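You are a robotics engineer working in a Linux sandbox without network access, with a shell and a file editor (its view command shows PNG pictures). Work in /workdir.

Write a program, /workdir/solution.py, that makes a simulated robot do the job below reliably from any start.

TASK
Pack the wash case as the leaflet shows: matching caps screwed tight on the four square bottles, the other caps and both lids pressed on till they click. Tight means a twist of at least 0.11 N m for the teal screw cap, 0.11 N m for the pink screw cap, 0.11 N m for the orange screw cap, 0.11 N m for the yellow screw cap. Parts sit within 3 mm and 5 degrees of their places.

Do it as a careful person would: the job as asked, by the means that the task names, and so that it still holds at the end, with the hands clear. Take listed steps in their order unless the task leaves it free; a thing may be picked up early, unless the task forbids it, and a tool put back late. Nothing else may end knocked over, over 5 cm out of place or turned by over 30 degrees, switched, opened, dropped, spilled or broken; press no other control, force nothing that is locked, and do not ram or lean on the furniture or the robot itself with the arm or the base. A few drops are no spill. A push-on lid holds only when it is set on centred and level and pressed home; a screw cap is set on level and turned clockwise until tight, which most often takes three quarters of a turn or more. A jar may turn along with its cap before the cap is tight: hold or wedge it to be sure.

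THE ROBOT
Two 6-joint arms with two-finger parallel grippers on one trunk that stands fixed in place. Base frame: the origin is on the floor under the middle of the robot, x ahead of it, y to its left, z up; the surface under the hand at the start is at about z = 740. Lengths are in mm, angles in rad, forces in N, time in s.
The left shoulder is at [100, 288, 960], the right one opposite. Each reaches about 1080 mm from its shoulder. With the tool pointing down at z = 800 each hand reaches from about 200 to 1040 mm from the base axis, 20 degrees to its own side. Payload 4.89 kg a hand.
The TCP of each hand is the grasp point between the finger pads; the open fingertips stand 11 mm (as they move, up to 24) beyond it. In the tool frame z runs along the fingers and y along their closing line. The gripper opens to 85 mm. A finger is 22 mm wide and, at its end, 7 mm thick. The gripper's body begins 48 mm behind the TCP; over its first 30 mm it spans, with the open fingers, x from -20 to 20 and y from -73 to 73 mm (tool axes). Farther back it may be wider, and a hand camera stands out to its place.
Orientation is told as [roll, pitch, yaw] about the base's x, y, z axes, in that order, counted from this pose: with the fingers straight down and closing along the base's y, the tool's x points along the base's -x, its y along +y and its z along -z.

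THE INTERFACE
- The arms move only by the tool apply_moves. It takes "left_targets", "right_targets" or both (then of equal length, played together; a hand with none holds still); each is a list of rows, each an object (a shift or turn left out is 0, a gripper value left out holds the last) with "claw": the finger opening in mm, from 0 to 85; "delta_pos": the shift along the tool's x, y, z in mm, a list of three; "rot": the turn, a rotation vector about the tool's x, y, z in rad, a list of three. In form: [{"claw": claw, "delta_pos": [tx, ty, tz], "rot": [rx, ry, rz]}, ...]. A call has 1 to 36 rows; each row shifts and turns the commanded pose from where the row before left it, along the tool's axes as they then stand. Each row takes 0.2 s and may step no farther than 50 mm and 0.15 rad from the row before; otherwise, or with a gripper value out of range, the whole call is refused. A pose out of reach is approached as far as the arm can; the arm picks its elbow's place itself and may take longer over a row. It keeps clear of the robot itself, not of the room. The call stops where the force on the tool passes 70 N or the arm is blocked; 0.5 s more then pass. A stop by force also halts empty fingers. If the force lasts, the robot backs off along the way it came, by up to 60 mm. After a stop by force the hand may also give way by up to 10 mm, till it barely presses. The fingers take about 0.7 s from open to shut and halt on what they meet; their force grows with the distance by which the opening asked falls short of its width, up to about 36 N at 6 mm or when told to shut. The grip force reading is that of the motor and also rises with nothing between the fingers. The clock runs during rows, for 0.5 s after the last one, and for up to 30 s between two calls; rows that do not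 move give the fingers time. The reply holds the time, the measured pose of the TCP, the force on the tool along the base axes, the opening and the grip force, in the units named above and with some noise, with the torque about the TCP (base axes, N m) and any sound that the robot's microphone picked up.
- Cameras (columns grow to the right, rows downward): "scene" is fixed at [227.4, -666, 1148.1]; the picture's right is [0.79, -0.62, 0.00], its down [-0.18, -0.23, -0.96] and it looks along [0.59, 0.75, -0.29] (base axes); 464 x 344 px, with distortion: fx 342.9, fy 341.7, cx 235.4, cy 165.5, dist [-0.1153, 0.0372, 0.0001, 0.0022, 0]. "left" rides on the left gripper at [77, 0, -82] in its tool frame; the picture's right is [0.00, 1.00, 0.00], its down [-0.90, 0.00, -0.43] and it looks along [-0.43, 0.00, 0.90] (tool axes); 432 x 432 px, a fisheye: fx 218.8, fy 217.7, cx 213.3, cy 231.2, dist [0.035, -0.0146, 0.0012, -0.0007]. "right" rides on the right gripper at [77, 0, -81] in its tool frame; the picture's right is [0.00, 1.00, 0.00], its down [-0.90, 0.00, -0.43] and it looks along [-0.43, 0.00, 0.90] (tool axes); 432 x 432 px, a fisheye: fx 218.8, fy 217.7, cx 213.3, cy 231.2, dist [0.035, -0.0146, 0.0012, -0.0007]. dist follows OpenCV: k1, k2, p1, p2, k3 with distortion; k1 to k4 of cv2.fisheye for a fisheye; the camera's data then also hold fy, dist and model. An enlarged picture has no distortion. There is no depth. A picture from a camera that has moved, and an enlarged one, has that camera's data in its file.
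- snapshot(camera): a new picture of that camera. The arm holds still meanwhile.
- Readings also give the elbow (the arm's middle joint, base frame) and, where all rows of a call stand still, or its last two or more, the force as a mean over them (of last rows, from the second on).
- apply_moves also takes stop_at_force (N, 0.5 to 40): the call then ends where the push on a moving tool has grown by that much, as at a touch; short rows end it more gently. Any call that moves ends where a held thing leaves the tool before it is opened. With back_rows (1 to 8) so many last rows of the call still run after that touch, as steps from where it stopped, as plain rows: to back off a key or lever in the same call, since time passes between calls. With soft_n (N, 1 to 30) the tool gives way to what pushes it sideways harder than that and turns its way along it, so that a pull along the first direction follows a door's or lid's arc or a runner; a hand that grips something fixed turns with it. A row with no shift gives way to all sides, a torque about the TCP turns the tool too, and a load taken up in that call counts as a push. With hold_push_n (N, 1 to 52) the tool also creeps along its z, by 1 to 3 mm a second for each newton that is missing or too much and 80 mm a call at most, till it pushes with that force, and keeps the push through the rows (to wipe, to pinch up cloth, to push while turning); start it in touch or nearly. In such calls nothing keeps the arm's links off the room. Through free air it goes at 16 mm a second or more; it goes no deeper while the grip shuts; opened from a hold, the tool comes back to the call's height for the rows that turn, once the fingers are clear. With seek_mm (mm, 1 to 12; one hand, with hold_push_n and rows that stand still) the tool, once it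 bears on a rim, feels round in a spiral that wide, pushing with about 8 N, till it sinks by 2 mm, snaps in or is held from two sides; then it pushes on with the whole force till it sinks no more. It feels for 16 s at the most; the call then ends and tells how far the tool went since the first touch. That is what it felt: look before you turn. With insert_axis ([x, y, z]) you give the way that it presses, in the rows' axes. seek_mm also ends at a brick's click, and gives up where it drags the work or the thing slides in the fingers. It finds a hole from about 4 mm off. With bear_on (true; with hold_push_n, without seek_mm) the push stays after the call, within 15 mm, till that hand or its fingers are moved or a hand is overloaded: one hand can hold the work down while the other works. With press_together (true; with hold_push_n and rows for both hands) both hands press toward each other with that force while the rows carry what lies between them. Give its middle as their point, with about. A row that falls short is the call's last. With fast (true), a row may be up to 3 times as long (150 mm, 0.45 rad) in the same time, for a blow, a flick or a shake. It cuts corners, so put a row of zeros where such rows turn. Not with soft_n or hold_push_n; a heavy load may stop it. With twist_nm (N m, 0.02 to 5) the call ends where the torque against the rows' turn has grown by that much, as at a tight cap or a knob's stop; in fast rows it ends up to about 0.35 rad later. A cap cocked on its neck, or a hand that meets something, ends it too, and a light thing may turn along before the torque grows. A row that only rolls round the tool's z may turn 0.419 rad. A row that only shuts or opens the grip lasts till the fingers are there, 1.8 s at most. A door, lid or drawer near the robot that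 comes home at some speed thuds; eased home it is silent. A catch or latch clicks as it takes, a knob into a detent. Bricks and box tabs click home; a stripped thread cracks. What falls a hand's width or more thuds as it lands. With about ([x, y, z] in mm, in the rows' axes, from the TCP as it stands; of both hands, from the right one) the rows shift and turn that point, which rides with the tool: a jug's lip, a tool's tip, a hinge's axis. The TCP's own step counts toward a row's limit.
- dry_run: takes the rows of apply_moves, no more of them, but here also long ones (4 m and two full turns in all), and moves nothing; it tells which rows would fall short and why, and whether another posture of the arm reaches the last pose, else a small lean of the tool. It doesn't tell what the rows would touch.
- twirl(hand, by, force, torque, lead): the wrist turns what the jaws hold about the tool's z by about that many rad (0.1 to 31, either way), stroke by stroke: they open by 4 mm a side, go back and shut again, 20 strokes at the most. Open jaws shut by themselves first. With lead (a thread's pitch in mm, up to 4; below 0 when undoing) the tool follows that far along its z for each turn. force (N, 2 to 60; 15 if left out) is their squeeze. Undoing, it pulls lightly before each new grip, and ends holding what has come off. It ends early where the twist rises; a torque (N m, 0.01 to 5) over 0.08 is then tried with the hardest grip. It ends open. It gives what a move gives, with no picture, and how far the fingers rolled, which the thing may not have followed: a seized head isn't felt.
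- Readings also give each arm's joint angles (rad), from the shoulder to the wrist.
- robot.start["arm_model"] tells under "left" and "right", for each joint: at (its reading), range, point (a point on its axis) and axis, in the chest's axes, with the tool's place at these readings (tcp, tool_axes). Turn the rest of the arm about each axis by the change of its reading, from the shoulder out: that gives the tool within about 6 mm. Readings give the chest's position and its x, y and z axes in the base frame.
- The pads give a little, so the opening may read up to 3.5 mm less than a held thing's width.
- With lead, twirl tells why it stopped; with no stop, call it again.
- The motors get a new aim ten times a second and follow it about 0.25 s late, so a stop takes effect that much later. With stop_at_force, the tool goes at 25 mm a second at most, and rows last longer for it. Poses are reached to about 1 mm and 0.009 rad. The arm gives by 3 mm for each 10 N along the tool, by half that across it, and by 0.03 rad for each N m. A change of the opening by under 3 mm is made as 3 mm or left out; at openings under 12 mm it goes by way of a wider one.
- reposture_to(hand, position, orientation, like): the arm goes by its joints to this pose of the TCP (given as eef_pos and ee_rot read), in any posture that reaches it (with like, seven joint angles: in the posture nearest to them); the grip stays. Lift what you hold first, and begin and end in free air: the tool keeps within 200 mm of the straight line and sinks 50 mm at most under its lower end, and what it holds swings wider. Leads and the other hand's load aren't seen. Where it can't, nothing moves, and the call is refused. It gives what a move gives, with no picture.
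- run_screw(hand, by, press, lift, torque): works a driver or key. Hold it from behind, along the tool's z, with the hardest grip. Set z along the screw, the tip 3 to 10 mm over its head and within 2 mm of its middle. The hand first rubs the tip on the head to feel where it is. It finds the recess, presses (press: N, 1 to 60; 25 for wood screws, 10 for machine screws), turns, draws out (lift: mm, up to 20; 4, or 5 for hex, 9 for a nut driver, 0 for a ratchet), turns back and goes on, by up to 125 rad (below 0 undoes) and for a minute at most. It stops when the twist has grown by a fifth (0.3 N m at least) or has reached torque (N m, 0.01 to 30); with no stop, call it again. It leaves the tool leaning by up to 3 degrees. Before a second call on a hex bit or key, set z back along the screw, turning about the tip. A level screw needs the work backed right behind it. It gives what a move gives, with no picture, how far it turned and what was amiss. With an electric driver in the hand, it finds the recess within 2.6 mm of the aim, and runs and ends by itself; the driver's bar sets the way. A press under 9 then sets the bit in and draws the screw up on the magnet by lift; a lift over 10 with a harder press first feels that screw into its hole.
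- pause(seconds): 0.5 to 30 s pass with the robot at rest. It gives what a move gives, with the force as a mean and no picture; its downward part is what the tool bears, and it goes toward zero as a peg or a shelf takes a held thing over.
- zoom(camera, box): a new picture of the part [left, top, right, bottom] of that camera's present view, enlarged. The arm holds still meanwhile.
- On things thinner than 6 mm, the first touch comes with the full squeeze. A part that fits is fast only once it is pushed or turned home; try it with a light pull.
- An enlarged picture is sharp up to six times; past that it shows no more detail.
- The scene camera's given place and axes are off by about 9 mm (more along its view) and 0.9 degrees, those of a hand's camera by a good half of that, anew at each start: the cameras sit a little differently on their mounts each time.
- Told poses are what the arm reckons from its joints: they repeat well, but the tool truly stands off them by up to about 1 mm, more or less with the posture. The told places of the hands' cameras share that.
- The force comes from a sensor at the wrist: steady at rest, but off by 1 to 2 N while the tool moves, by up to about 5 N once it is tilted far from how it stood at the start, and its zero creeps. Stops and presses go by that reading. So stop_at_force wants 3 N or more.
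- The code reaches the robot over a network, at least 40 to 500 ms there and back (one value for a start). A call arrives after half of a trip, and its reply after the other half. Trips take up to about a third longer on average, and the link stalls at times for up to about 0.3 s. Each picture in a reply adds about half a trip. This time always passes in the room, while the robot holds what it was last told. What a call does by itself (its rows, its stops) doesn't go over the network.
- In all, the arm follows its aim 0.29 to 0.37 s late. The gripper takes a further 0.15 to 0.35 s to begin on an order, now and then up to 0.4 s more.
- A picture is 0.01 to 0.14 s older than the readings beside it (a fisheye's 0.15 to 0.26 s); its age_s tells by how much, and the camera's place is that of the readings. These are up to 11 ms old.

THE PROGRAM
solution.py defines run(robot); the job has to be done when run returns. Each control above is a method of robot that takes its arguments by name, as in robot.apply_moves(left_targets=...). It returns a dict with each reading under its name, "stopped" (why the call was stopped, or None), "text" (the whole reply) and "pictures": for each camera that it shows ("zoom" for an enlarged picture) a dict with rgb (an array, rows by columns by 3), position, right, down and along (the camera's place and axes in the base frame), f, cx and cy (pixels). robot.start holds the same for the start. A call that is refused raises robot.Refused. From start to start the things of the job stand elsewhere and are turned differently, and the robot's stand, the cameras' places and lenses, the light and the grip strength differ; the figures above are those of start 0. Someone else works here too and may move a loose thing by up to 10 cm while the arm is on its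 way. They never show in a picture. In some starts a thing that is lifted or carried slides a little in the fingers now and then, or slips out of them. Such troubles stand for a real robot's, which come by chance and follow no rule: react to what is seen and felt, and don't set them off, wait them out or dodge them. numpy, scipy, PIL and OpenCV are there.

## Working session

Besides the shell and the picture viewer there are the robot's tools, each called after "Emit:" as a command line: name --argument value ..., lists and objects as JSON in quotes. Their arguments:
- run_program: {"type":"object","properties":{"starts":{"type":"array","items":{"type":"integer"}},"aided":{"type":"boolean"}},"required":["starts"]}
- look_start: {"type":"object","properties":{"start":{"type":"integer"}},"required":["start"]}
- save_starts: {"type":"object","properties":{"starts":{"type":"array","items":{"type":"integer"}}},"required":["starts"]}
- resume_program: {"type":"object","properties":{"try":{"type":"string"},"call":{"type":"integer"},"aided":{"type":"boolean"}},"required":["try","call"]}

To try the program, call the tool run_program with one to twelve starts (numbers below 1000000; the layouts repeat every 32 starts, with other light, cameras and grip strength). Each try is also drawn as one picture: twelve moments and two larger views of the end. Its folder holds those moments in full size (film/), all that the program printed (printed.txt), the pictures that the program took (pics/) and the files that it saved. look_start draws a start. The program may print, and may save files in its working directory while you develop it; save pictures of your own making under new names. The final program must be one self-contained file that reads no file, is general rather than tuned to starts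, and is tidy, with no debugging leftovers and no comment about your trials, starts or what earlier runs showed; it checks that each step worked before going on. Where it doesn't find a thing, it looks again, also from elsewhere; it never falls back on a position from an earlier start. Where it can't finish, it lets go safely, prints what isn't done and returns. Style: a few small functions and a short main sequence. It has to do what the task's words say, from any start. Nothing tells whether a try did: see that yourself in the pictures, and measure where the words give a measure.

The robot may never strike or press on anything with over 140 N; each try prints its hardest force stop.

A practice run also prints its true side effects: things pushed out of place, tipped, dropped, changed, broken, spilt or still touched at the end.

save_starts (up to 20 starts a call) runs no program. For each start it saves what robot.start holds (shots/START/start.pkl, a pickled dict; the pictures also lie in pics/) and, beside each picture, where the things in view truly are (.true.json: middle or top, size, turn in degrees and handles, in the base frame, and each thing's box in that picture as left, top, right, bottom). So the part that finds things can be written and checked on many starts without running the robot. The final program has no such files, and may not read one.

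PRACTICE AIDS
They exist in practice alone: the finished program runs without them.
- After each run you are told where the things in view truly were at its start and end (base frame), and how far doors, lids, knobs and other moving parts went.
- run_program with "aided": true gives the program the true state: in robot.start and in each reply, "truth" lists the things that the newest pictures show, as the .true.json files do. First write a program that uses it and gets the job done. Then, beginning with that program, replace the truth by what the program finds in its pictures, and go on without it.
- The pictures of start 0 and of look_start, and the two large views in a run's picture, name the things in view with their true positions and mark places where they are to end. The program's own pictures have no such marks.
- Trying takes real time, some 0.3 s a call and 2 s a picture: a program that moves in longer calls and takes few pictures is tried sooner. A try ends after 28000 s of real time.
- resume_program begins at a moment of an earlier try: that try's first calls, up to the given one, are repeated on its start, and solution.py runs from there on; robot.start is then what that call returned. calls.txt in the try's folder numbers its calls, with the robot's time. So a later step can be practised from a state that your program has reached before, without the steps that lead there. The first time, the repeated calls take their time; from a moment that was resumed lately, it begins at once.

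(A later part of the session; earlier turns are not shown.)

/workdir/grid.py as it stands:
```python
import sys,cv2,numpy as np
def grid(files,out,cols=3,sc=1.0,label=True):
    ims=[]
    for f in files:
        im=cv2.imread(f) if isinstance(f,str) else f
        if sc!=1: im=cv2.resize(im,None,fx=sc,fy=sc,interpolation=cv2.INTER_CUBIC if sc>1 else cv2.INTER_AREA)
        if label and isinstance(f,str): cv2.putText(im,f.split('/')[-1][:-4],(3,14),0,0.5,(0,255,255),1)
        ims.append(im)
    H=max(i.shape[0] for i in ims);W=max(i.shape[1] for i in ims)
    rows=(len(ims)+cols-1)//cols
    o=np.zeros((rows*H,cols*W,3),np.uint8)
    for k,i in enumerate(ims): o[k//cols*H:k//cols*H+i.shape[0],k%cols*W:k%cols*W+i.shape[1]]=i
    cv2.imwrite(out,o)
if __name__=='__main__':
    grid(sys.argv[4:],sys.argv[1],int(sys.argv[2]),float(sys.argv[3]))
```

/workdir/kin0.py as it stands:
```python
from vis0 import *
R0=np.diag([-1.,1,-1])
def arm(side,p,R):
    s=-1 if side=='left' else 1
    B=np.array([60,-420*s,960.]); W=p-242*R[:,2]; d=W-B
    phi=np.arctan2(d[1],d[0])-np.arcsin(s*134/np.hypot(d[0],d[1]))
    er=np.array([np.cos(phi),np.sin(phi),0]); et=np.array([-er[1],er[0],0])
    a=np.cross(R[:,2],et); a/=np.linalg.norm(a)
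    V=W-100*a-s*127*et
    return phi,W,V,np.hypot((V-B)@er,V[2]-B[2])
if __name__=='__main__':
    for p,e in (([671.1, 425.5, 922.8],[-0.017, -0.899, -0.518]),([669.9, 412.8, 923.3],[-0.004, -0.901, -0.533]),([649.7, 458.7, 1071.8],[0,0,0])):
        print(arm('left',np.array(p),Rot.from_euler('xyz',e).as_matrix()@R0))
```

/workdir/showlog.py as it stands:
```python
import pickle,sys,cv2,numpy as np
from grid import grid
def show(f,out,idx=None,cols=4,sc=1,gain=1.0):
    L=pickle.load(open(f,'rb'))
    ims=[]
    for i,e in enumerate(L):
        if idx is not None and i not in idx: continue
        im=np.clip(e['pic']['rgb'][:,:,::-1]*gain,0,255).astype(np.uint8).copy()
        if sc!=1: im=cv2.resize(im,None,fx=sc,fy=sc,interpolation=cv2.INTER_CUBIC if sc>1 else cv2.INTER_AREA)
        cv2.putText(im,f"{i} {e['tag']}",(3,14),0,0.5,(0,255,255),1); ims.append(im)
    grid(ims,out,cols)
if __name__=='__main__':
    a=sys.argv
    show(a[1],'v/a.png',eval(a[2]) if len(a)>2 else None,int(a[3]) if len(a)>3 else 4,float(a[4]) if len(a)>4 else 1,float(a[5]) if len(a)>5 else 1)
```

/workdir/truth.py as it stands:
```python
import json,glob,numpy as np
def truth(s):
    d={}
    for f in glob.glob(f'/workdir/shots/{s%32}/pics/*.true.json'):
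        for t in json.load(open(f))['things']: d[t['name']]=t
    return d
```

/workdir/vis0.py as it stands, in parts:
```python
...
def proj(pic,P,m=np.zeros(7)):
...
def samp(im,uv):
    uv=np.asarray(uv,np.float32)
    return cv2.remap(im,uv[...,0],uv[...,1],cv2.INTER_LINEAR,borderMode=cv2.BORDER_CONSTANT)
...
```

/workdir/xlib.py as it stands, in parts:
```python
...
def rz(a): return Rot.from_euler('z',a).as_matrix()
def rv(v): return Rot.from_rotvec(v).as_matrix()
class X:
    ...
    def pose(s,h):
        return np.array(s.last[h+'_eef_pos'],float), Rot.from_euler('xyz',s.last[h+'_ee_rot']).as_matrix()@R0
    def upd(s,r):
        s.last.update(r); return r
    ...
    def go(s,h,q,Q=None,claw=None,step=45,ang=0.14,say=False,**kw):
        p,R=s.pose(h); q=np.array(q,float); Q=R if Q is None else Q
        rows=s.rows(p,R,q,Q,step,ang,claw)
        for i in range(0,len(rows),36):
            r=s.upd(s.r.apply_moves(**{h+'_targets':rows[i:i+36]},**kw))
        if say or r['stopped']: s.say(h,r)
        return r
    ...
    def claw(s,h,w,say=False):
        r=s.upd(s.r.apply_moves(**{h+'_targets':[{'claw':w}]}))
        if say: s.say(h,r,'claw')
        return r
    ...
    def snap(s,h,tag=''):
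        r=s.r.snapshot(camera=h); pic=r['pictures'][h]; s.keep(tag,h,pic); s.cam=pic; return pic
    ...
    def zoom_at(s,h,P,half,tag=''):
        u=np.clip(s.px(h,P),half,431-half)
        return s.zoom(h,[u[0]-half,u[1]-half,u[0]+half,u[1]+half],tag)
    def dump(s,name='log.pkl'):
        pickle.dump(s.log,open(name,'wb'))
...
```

View /workdir/v/a.png

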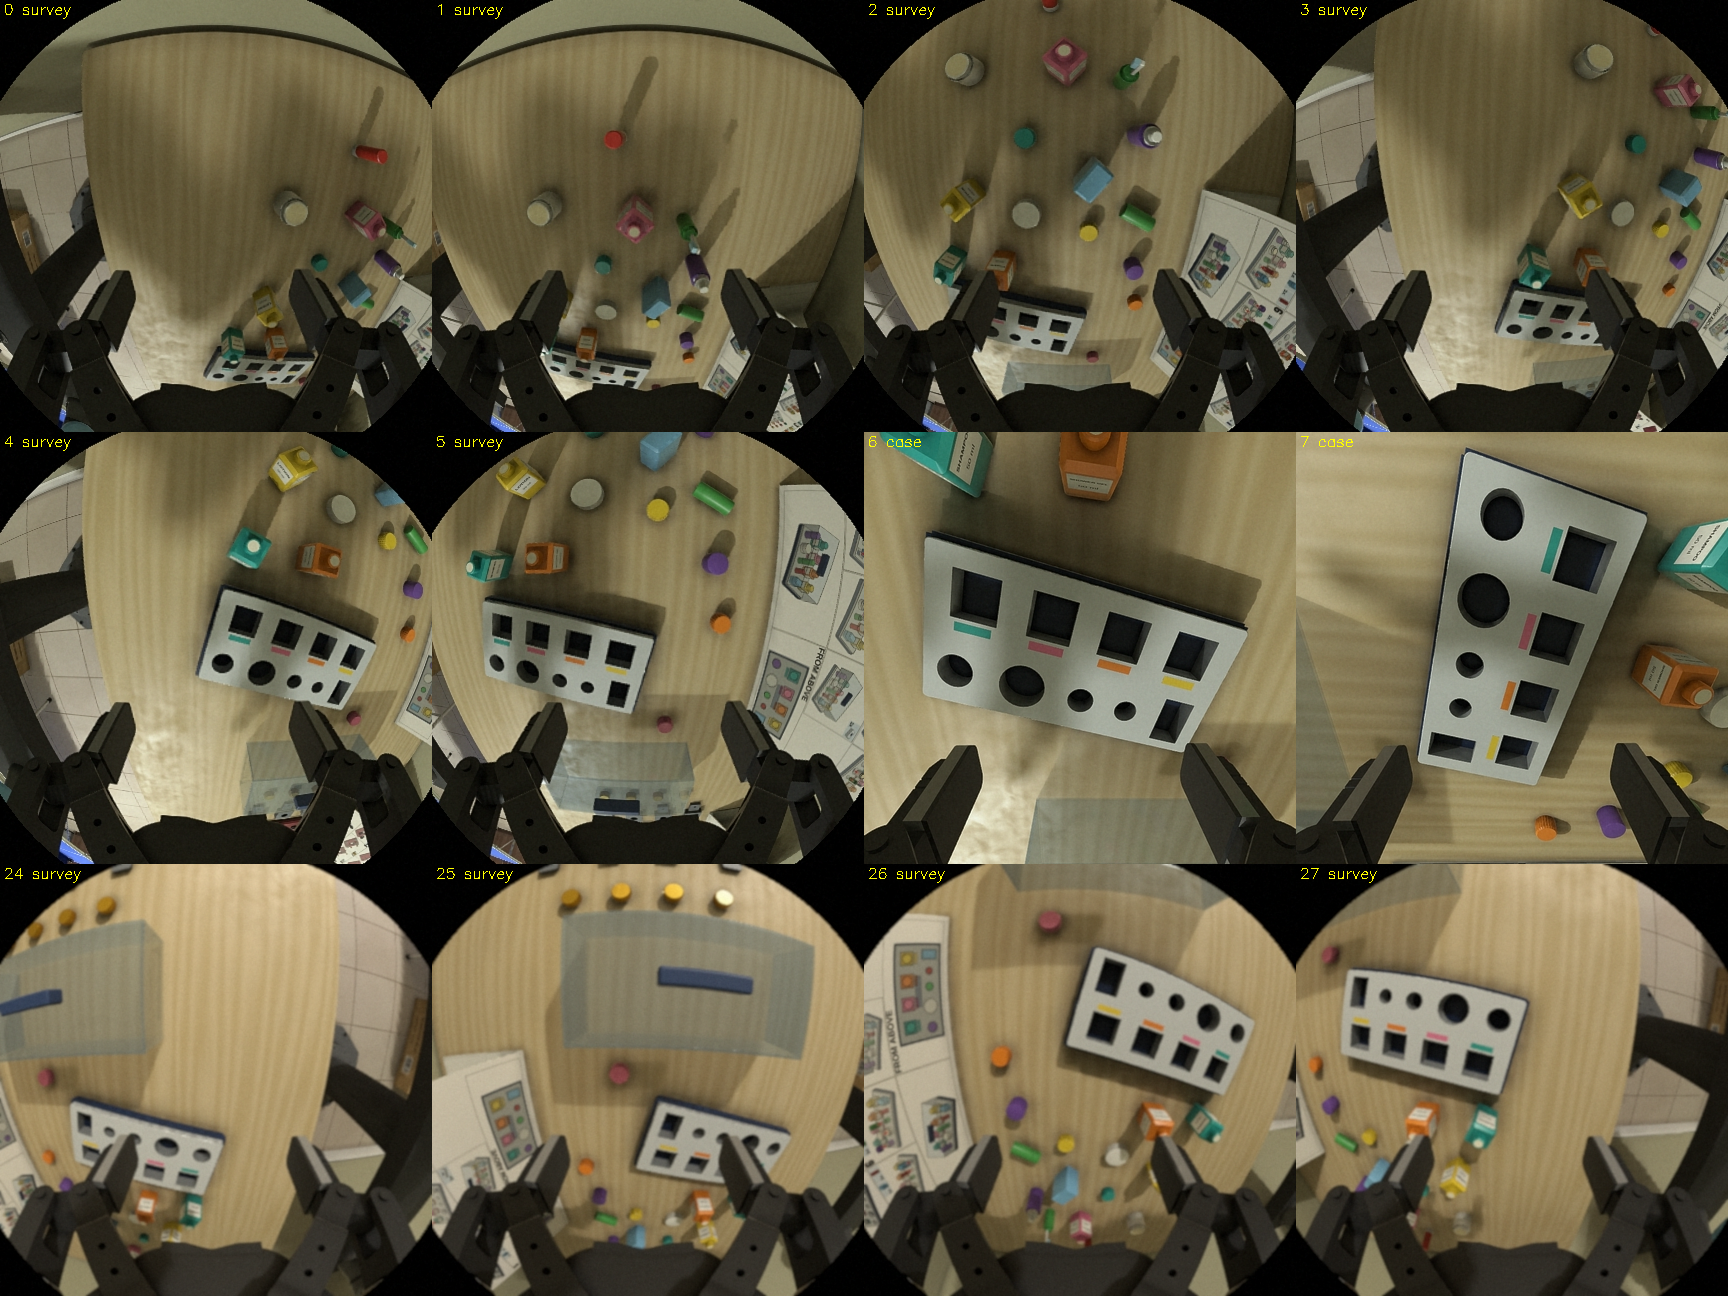

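View /workdir/start0/pics/000_scene.png

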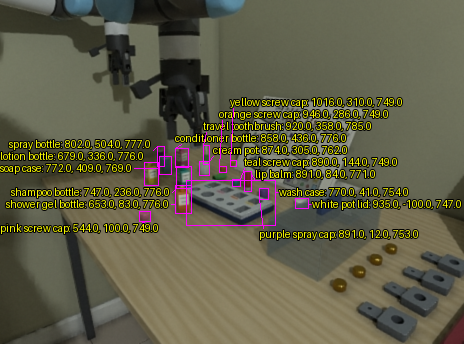

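```bash
cd /workdir && cat > t1.py <<'E'
from kin0 import *
from truth import truth
P=dict(teal=(-87,30),pink=(-29,30),orange=(29,30),yellow=(87,30),spray=(-98,-32),pot=(-42,-32),brush=(10,-32),balm=(52,-32),soap=(97,-32),mid=(0,0))
for s in range(32):
    t=truth(s); c=t['wash case']; o=[]
    for n,p in P.items():
        w=np.array(c['centre'][:2])+rz(np.radians(c['yaw']))[:2,:2]@p
        dl=np.hypot(*(w-[60,420])); dr=np.hypot(*(w-[60,-420]))
        o.append('%3d/%3d'%(dl,dr))
    far=sorted([int(min(np.hypot(*(np.array(k['centre'][:2])-[60,420])),np.hypot(*(np.array(k['centre'][:2])-[60,-420])))) for n,k in t.items()])[-4:]
    print(s,[int(v) for v in c['centre'][:2]],int(c['yaw']),' '.join(o[:4]),'|',o[-1],far)
for z in (750,800,833,860,900,950,1000):
    print(z,[max(d for d in range(500,1200) if arm('left',np.array([60+d,420,z]),rv([0,-p,0])@R0)[3]<815) for p in (0,.15,.3,.5,.8)])
E
python3 t1.py
```

```text
0 [770, 41] -85 787/916 815/886 845/860 879/837 | 804/846 [896, 925, 931, 962]
1 [672, 83] -173 787/852 739/801 693/751 650/702 | 698/792 [908, 922, 941, 946]
2 [765, -12] -90 811/886 838/855 867/826 899/802 | 826/814 [895, 938, 967, 1039]
3 [597, -9] -149 749/760 725/702 706/644 691/586 | 687/676 [845, 863, 891, 900]
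4 [677, -67] -16 694/676 748/713 802/752 857/794 | 786/710 [813, 835, 904, 931]
5 [766, -11] -91 814/888 839/856 867/827 899/801 | 827/815 [840, 904, 912, 928]
6 [622, -5] 92 741/627 700/657 663/691 628/728 | 704/698 [861, 889, 893, 964]
7 [658, 2] -81 695/799 732/771 771/747 812/726 | 729/731 [801, 824, 865, 945]
8 [793, 88] -96 810/972 824/933 842/896 863/862 | 804/891 [899, 927, 942, 943]
9 [519, -27] 127 723/575 665/573 607/576 550/586 | 640/604 [784, 789, 825, 855]
10 [667, 16] -92 714/825 740/788 769/754 802/723 | 729/747 [807, 818, 838, 844]
11 [602, -9] 173 781/726 731/681 683/638 636/598 | 691/680 [800, 836, 858, 905]
12 [615, -44] 71 732/583 706/629 685/676 668/725 | 723/670 [903, 905, 908, 941]
13 [718, 104] -91 726/920 746/882 769/846 796/813 | 729/841 [837, 882, 889, 923]
14 [665, -10] -90 721/806 751/771 783/740 818/712 | 742/730 [820, 822, 868, 875]
15 [695, -52] -96 777/811 803/775 831/742 863/712 | 791/733 [899, 905, 919, 942]
16 [592, 20] -18 573/675 628/701 684/731 740/764 | 665/690 [846, 865, 931, 943]
17 [566, -56] -81 648/692 691/663 736/638 782/617 | 694/623 [829, 838, 862, 890]
18 [765, 40] -90 791/916 814/882 841/852 870/824 | 800/841 [913, 919, 923, 934]
19 [627, -56] -92 715/749 747/714 781/683 819/654 | 740/673 [786, 812, 853, 892]
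20 [682, 32] -85 710/841 740/809 774/780 811/755 | 733/768 [801, 821, 825, 844]
21 [724, -43] 81 825/687 796/722 769/759 747/799 | 809/763 [872, 875, 880, 881]
22 [753, 5] 82 819/736 792/771 768/809 749/849 | 807/812 [897, 903, 910, 962]
23 [733, 87] -92 748/921 767/884 790/848 816/815 | 750/842 [857, 866, 881, 895]
24 [654, 3] -91 707/806 735/770 766/737 801/707 | 725/729 [833, 836, 852, 882]
25 [765, -10] -90 811/887 837/856 866/827 898/802 | 825/815 [913, 945, 951, 956]
26 [582, -14] 176 767/710 719/664 674/619 630/577 | 678/661 [761, 792, 798, 863]
27 [792, -7] -89 832/910 858/880 888/853 920/830 | 847/840 [843, 907, 928, 962]
28 [753, 39] -93 785/908 806/872 830/839 858/808 | 790/831 [891, 902, 921, 955]
29 [551, -40] 10 598/561 631/610 667/660 706/711 | 672/620 [761, 793, 817, 837]
30 [765, 40] -90 791/916 814/882 841/852 870/824 | 800/841 [915, 927, 944, 946]
31 [593, 36] -88 633/780 664/742 698/708 735/676 | 656/701 [694, 721, 766, 774]
750 [924, 959, 991, 1027, 1061]
800 [920, 957, 990, 1028, 1066]
833 [916, 954, 988, 1028, 1068]
860 [912, 950, 985, 1026, 1068]
900 [904, 943, 979, 1022, 1067]
950 [891, 931, 969, 1014, 1064]
1000 [874, 916, 955, 1003, 1057]
```

```bash
cd /workdir && python3 showlog.py runs/007_start26/log.pkl "[0,1,2,3,8,9,10,14,15,16,17,18]" 4 1 1
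```

```text
(no output)
```

View /workdir/v/a.png

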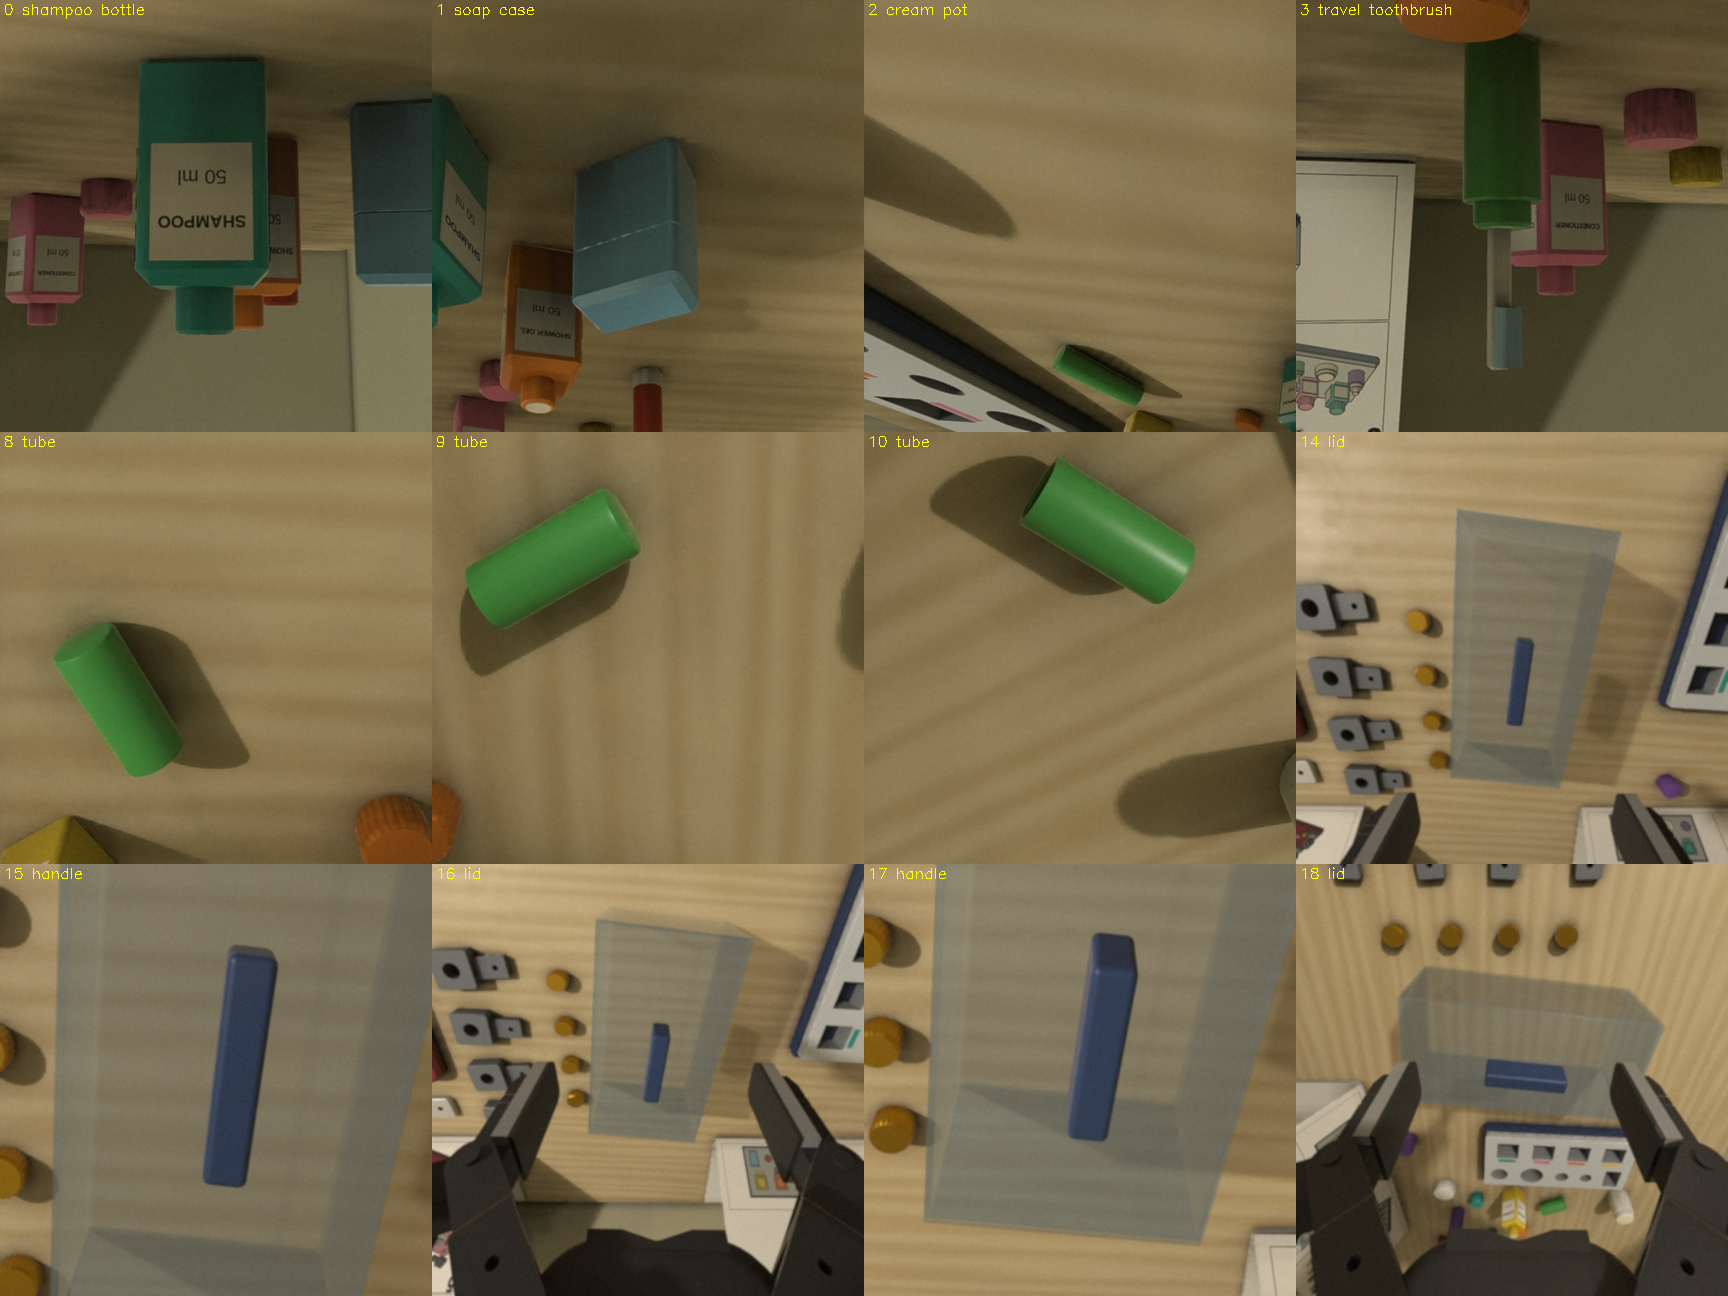

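```bash
cd /workdir && cat e5.py && cut -c1-260 runs/009_start26/printed.txt | tail -40; ls runs/009_start26 runs/008_start26; python3 - <<'E'
import pickle
d=pickle.load(open('/workdir/shots/0/start.pkl','rb'))
print(d.keys()); print(d['arm_model']['left']); print({k:(v if k!='rgb' else v.shape) for k,v in d['pictures']['left'].items()})
E
```

```text
def run(robot):
    x=X(robot); h='left'; t0=time.time()
    def tr(*names):
        r=robot.snapshot(camera='scene')
        for k in r['truth']:
            if k['name'] in names: print('   TRUE',k['name'],k['centre'],k['yaw'],k['tilt'],k['foot_top_z'])
    x.upd(robot.pause(seconds=0.5))
    for i in range(3):
        r=x.upd(robot.twirl(hand=h,by=12,force=25,torque=0.16,lead=4)); x.say(h,r,'twirl'); tr('lotion bottle','yellow screw cap','wash case')
        print(time.time()-t0)
        if r['stopped'] or 'twist' in r['text']: break
    x.claw(h,0,say=True)
    for i in range(8):
        r=x.upd(robot.apply_moves(left_targets=[{'rot':[0,0,0.02]},{},{},{}])); x.say(h,r,'turn'); tr('lotion bottle','yellow screw cap','wash case')
    x.claw(h,40,say=True)
     strokes: 4
     stopped: the twist at the wrist rose to the torque asked for
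   TRUE wash case [582.0, -14.0, 754.0] 176.0 0 [740.0, 768.0]
   TRUE lotion bottle [493.0, -38.0, 782.0] 87.0 0 [746.0, 818.0]
   TRUE yellow screw cap [493.0, -38.0, 815.0] 166.0 0 [806.0, 824.0]
33.64355182647705
claw t 118.3 left [494.3, -37.7, 837.6] [0.007, 0.002, -2.192] F [-0.1, -0.6, 0.4] M [0.07, -0.05, 0.01] w 25.6 g 39.9 stop None
turn t 119.9 left [494.3, -37.6, 837.6] [0.007, 0.002, -2.209] F [0.0, 0.0, -0.5] M [0.03, -0.02, 0.01] w 25.6 g 39.5 stop None
   TRUE wash case [582.0, -14.0, 754.0] 176.0 0 [740.0, 768.0]
   TRUE lotion bottle [494.0, -39.0, 782.0] 86.0 0 [746.0, 818.0]
   TRUE yellow screw cap [494.0, -39.0, 815.0] 165.0 0 [806.0, 824.0]
turn t 122.0 left [494.3, -37.6, 837.6] [0.007, 0.002, -2.227] F [0.1, 0.4, -0.7] M [-0.06, -0.02, 0.01] w 25.6 g 40.0 stop None
   TRUE wash case [582.0, -14.0, 754.0] 176.0 0 [740.0, 768.0]
   TRUE lotion bottle [494.0, -39.0, 782.0] 85.0 0 [746.0, 818.0]
   TRUE yellow screw cap [494.0, -39.0, 815.0] 164.0 0 [806.0, 824.0]
turn t 124.0 left [494.2, -37.5, 837.6] [0.005, 0.002, -2.246] F [-0.9, 0.7, -0.4] M [-0.01, -0.03, 0.01] w 25.6 g 39.9 stop None
   TRUE wash case [582.0, -14.0, 754.0] 176.0 0 [740.0, 768.0]
   TRUE lotion bottle [493.0, -38.0, 782.0] 84.0 0 [746.0, 818.0]
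   TRUE yellow screw cap [493.0, -38.0, 815.0] 163.0 0 [806.0, 824.0]
turn t 126.0 left [494.1, -37.4, 837.6] [0.005, 0.002, -2.264] F [-0.1, -0.3, -0.8] M [0.04, -0.01, 0.18] w 25.6 g 40.3 stop None
   TRUE wash case [582.0, -14.0, 754.0] 176.0 0 [740.0, 768.0]
   TRUE lotion bottle [493.0, -38.0, 782.0] 84.0 0 [746.0, 818.0]
   TRUE yellow screw cap [493.0, -38.0, 815.0] 162.0 0 [806.0, 824.0]
turn t 128.1 left [494.0, -37.3, 837.6] [0.005, 0.001, -2.281] F [-0.7, 0.9, 0.1] M [-0.04, 0.0, 0.38] w 25.6 g 39.8 stop None
   TRUE wash case [582.0, -14.0, 754.0] 176.0 0 [740.0, 768.0]
   TRUE lotion bottle [493.0, -38.0, 782.0] 83.0 0 [746.0, 818.0]
   TRUE yellow screw cap [493.0, -38.0, 815.0] 161.0 0 [806.0, 824.0]
turn t 130.1 left [494.0, -37.1, 837.6] [0.005, 0.002, -2.297] F [-0.2, 0.6, 0.2] M [0.02, 0.03, 0.38] w 25.6 g 39.9 stop None
   TRUE wash case [582.0, -15.0, 754.0] 175.0 0 [740.0, 768.0]
   TRUE lotion bottle [493.0, -38.0, 782.0] 82.0 0 [746.0, 818.0]
   TRUE yellow screw cap [493.0, -38.0, 815.0] 161.0 0 [806.0, 824.0]
turn t 132.2 left [494.3, -37.3, 837.6] [0.004, 0.0, -2.316] F [0.2, 0.6, 0.2] M [-0.05, 0.07, 0.37] w 25.6 g 39.8 stop None
   TRUE wash case [583.0, -17.0, 754.0] 174.0 0 [740.0, 768.0]
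   TRUE lotion bottle [494.0, -38.0, 782.0] 81.0 0 [746.0, 818.0]
   TRUE yellow screw cap [494.0, -38.0, 815.0] 160.0 0 [806.0, 824.0]
turn t 134.2 left [494.2, -37.1, 837.6] [0.004, 0.0, -2.342] F [0.0, 1.5, -0.6] M [-0.06, 0.04, 0.39] w 25.6 g 39.9 stop None
   TRUE wash case [583.0, -18.0, 754.0] 173.0 0 [740.0, 768.0]
   TRUE lotion bottle [494.0, -38.0, 782.0] 80.0 0 [746.0, 818.0]
   TRUE yellow screw cap [494.0, -38.0, 815.0] 159.0 0 [806.0, 824.0]
claw t 136.0 left [494.2, -37.1, 837.6] [0.003, 0.0, -2.351] F [0.3, 0.4, 0.1] M [-0.06, 0.02, -0.01] w 40.4 g 0.0 stop None
runs/008_start26:
calls.txt
film
film.png
log.pkl
pics
printed.txt
solution.py

runs/009_start26:
calls.txt
film
film.png
pics
printed.txt
solution.py
dict_keys(['stopped', 'text', 'time_s', 'left_eef_pos', 'left_ee_rot', 'left_contact_force', 'left_moment', 'left_width', 'left_grip_force', 'left_joint angles', 'left_elbow', 'right_eef_pos', 'right_ee_rot', 'right_contact_force', 'right_moment', 'right_width', 'right_grip_force', 'right_joint angles', 'right_elbow', 'chest position', 'chest axes', 'pictures', 'arm_model'])
{'at': [-0.29444, 0.20892, 0.0, 1.52088, 1.73119, 1.57115, -0.29426], 'range': [[-2.96706, 2.96706], [-1.65806, 1.95477], [0.0, 0.0], [0.03491, 2.86234], [-1.15192, 4.76475], [-2.96706, 2.96706], [-3.05433, 3.05433]], 'point': [[60.0, 420.0, 0.0], [100.0, 287.9, 0.0], [100.0, 287.9, 0.0], [146.4, 438.9, 415.8], [516.8, 551.2, 353.7], [553.6, 429.6, 353.7], [649.5, 458.7, 253.8]], 'axis': [[0.0, 0.0, -1.0], [-0.2902, 0.957, 0.0], [0.0, 0.0, 0.0], [-0.2902, 0.957, 0.0], [0.2902, -0.957, 0.0], [0.957, 0.2902, 0.0013], [-0.0012, -0.0007, 1.0]], 'slides': [False, False, False, False, False, False, False], 'tcp': [649.6, 458.8, 111.8], 'tool_axes': [[-1.0, -0.0001, -0.0012], [-0.0001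, 1.0, 0.0007], [0.0012, 0.0007, -1.0]]}
{'position': array([ 572.2,  458. , 1153.3]), 'right': array([-7.0e-04,  1.0e+00,  1.3e-03]), 'down': array([9.026e-01, 1.000e-04, 4.305e-01]), 'along': array([ 0.4305,  0.0015, -0.9026]), 'f': 218.8, 'cx': 213.3, 'cy': 231.2, 'fy': 217.7, 'dist': array([ 0.035 , -0.0146,  0.0012, -0.0007]), 'model': 'fisheye', 'age_s': 0.204, 'rgb': (432, 432, 3)}
```

```bash
cd /workdir && cat > e7.py <<'E'
def run(robot):
    x=X(robot)
    # the left gripper hangs in the air; the right camera looks at it from the side
    P=np.array([560,150,930.])
    x.go('right',[500,-400,1000],R0)
    x.go('left',P,rz(1.57)@R0)
    Q=rz(-1.57)@rv([0,0,0])@R0
    Q=rz(1.57)@rv([0,-0.9,0])@R0
    x.go('right',[560,-130,1040],Q,say=True)
    for yaw in (1.57,0):
        x.go('left',P,rz(yaw)@R0)
        for w in (85,50,30,0) if yaw else (50,):
            x.claw('left',w); x.upd(robot.pause(seconds=1))
            x.zoom_at('right',P+[0,0,50],80,'g%d'%w); x.log[-1]['other']=x.pose('left'); x.log[-1]['ow']=x.last['left_width']
        x.snap('right','wide'); x.log[-1]['other']=x.pose('left'); x.log[-1]['ow']=x.last['left_width']
    x.dump()
E
cat xlib.py e7.py > solution.py
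```

```text
(no output)
```

Emit:
run_program --starts '[26]' --aided true

```text
start 26: the program ran to its end; ended at 32 s after 22 calls; force stops 0; side effects: none; picture: runs/011_start26/film.png
truly, at the start (base frame, mm): wash case middle [582.0, -14.0, 754.0], turned 176.0 degrees; shampoo bottle middle [572.0, 327.0, 776.0], turned -160.0 degrees; conditioner bottle middle [813.0, 305.0, 776.0], turned 72.0 degrees; shower gel bottle middle [644.0, 364.0, 776.0], turned 169.0 degrees; lotion bottle middle [657.0, 114.0, 776.0], turned 123.0 degrees; spray bottle middle [771.0, 180.0, 777.0], turned -145.0 degrees; cream pot middle [451.0, 119.0, 762.0], turned -165.0 degrees; travel toothbrush middle [702.0, 260.0, 785.0], turned -108.0 degrees; lip balm middle [752.0, 425.0, 771.0], turned 170.0 degrees; soap case middle [584.0, 403.0, 769.0], turned 29.0 degrees; teal screw cap middle [729.0, 127.0, 749.0], turned 74.0 degrees; pink screw cap middle [751.0, 329.0, 749.0], turned 47.0 degrees; orange screw cap middle [639.0, 240.0, 749.0], turned -50.0 degrees; yellow screw cap middle [852.0, 392.0, 749.0], turned -15.0 degrees; purple spray cap middle [837.0, -44.0, 753.0], turned 90.0 degrees; white pot lid middle [790.0, 97.0, 747.0], turned -102.0 degrees
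truly, at the end (base frame, mm): wash case middle [582.0, -14.0, 754.0], turned 176.0 degrees; shampoo bottle middle [572.0, 327.0, 776.0], turned -160.0 degrees; conditioner bottle middle [813.0, 305.0, 776.0], turned 72.0 degrees; shower gel bottle middle [644.0, 364.0, 776.0], turned 169.0 degrees; lotion bottle middle [657.0, 114.0, 776.0], turned 123.0 degrees; spray bottle middle [771.0, 180.0, 777.0], turned -145.0 degrees; cream pot middle [451.0, 119.0, 762.0], turned -165.0 degrees; travel toothbrush middle [702.0, 260.0, 785.0], turned -108.0 degrees; lip balm middle [752.0, 425.0, 771.0], turned 170.0 degrees; soap case middle [584.0, 403.0, 769.0], turned 29.0 degrees; teal screw cap middle [729.0, 127.0, 749.0], turned 74.0 degrees; pink screw cap middle [751.0, 329.0, 749.0], turned 47.0 degrees; orange screw cap middle [639.0, 240.0, 749.0], turned -50.0 degrees; yellow screw cap middle [852.0, 392.0, 749.0], turned -15.0 degrees; purple spray cap middle [837.0, -44.0, 753.0], turned 90.0 degrees; white pot lid middle [790.0, 97.0, 747.0], turned -102.0 degrees
 t 9.0 right [560.8, -130.5, 1039.4] [0.009, -0.899, 1.564] F [1.4, -1.6, -1.3] M [0.32, 0.07, 0.09] w 85.2 g 0.0 stop None
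```

```bash
cd /workdir && python3 showlog.py runs/011_start26/log.pkl "[0,1,2,3,5,6]" 3 1.3 2.0
```

```text
(no output)
```

View /workdir/v/a.png

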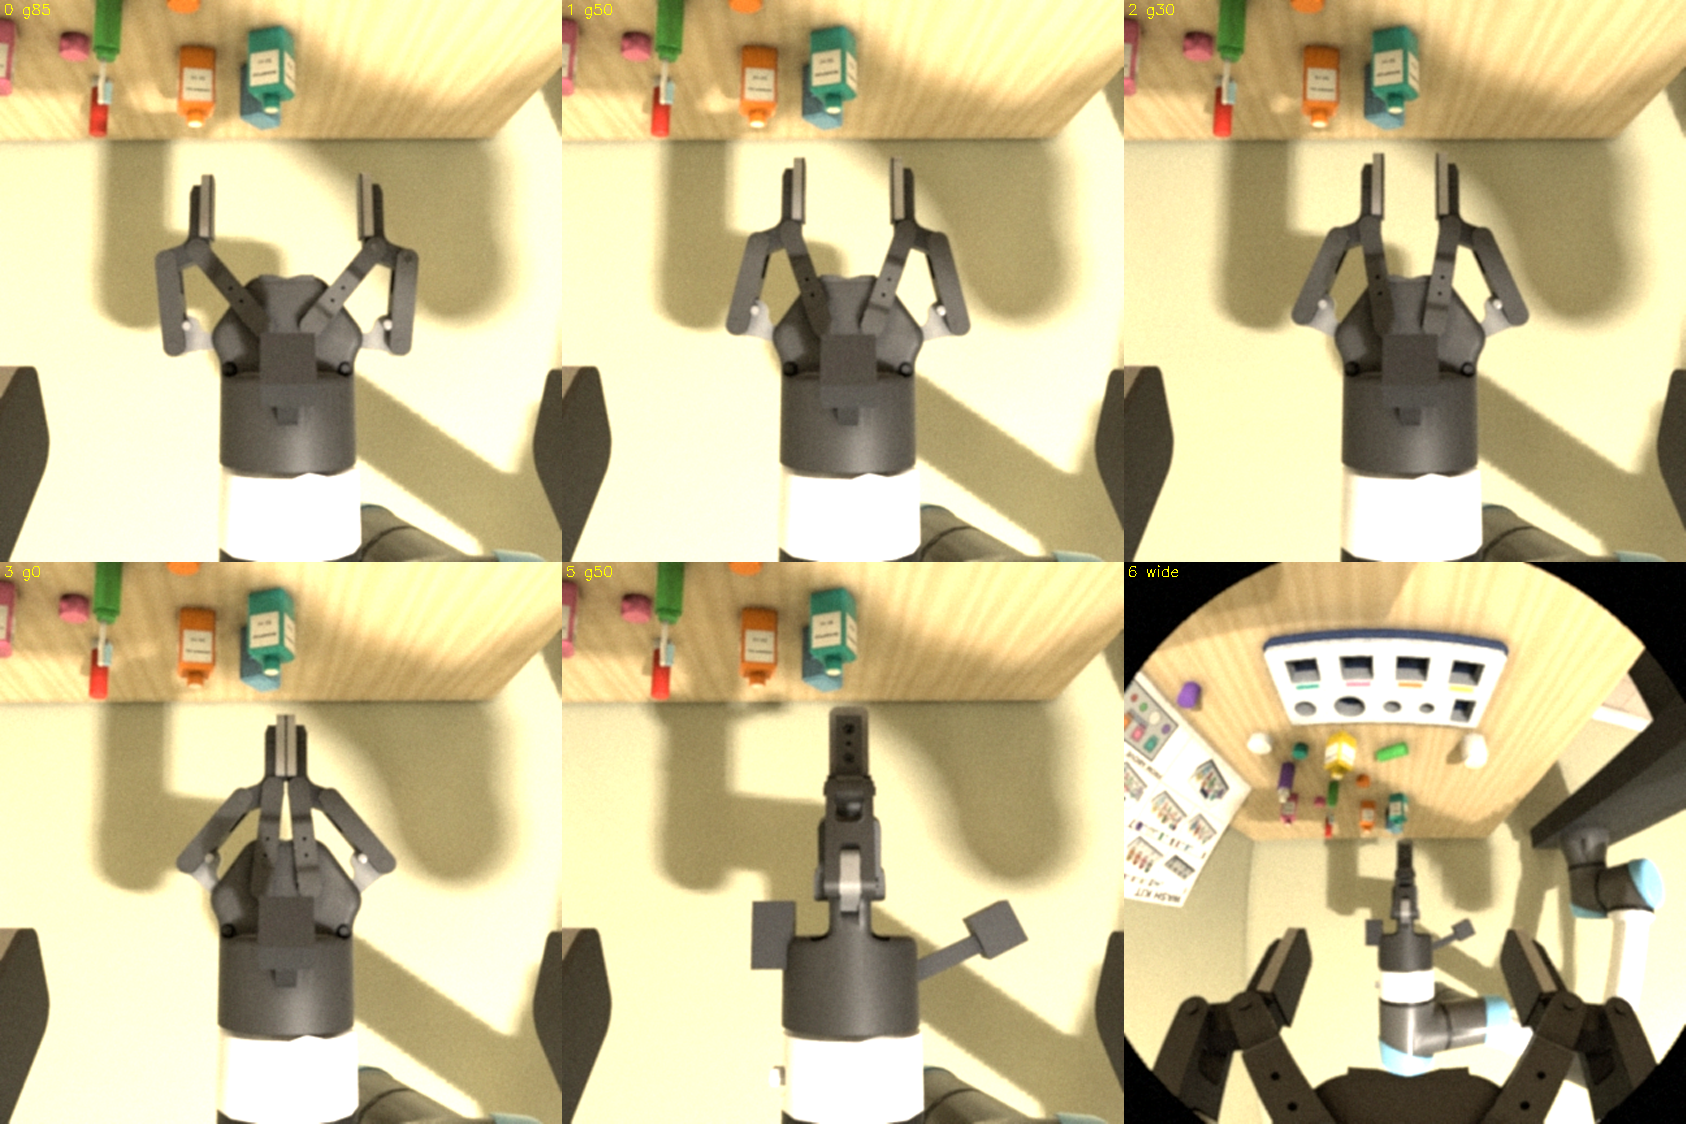

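```bash
cd /workdir && cat > t2.py <<'E'
from vis0 import *
from grid import grid
L=pickle.load(open('runs/011_start26/log.pkl','rb')); m=np.load('m26r.npy'); ims=[]
for i,ax,off in ((0,1,-8),(2,1,-8),(5,0,0)):
    e=L[i]; p,R=e['other']; a,z=np.meshgrid(np.arange(-100,115,.4),np.arange(-190,35,.4))
    P=np.zeros(a.shape+(3,)); P[...,ax]=a; P[...,2]=z; P[...,1-ax]=-off
    im=samp(e['pic']['rgb'],proj(e['pic'],P@R.T+p,m))[:,:,::-1]; im=np.clip(im*2.2,0,255).astype(np.uint8).copy()
    for g in range(-100,115,20): cv2.line(im,(int((g+100)/.4),0),(int((g+100)/.4),999),(0,0,255),1); cv2.putText(im,str(g),(int((g+100)/.4)+1,12),0,.4,(255,0,0))
    for g in range(-180,35,20): cv2.line(im,(0,int((g+190)/.4)),(999,int((g+190)/.4)),(0,0,255),1); cv2.putText(im,str(g),(0,int((g+190)/.4)-2),0,.4,(255,0,0))
    ims.append(im); print(e['ow'])
grid(ims,'v/a.png',3)
E
python3 t2.py
```

```text
85.2
30.4
50.0
```

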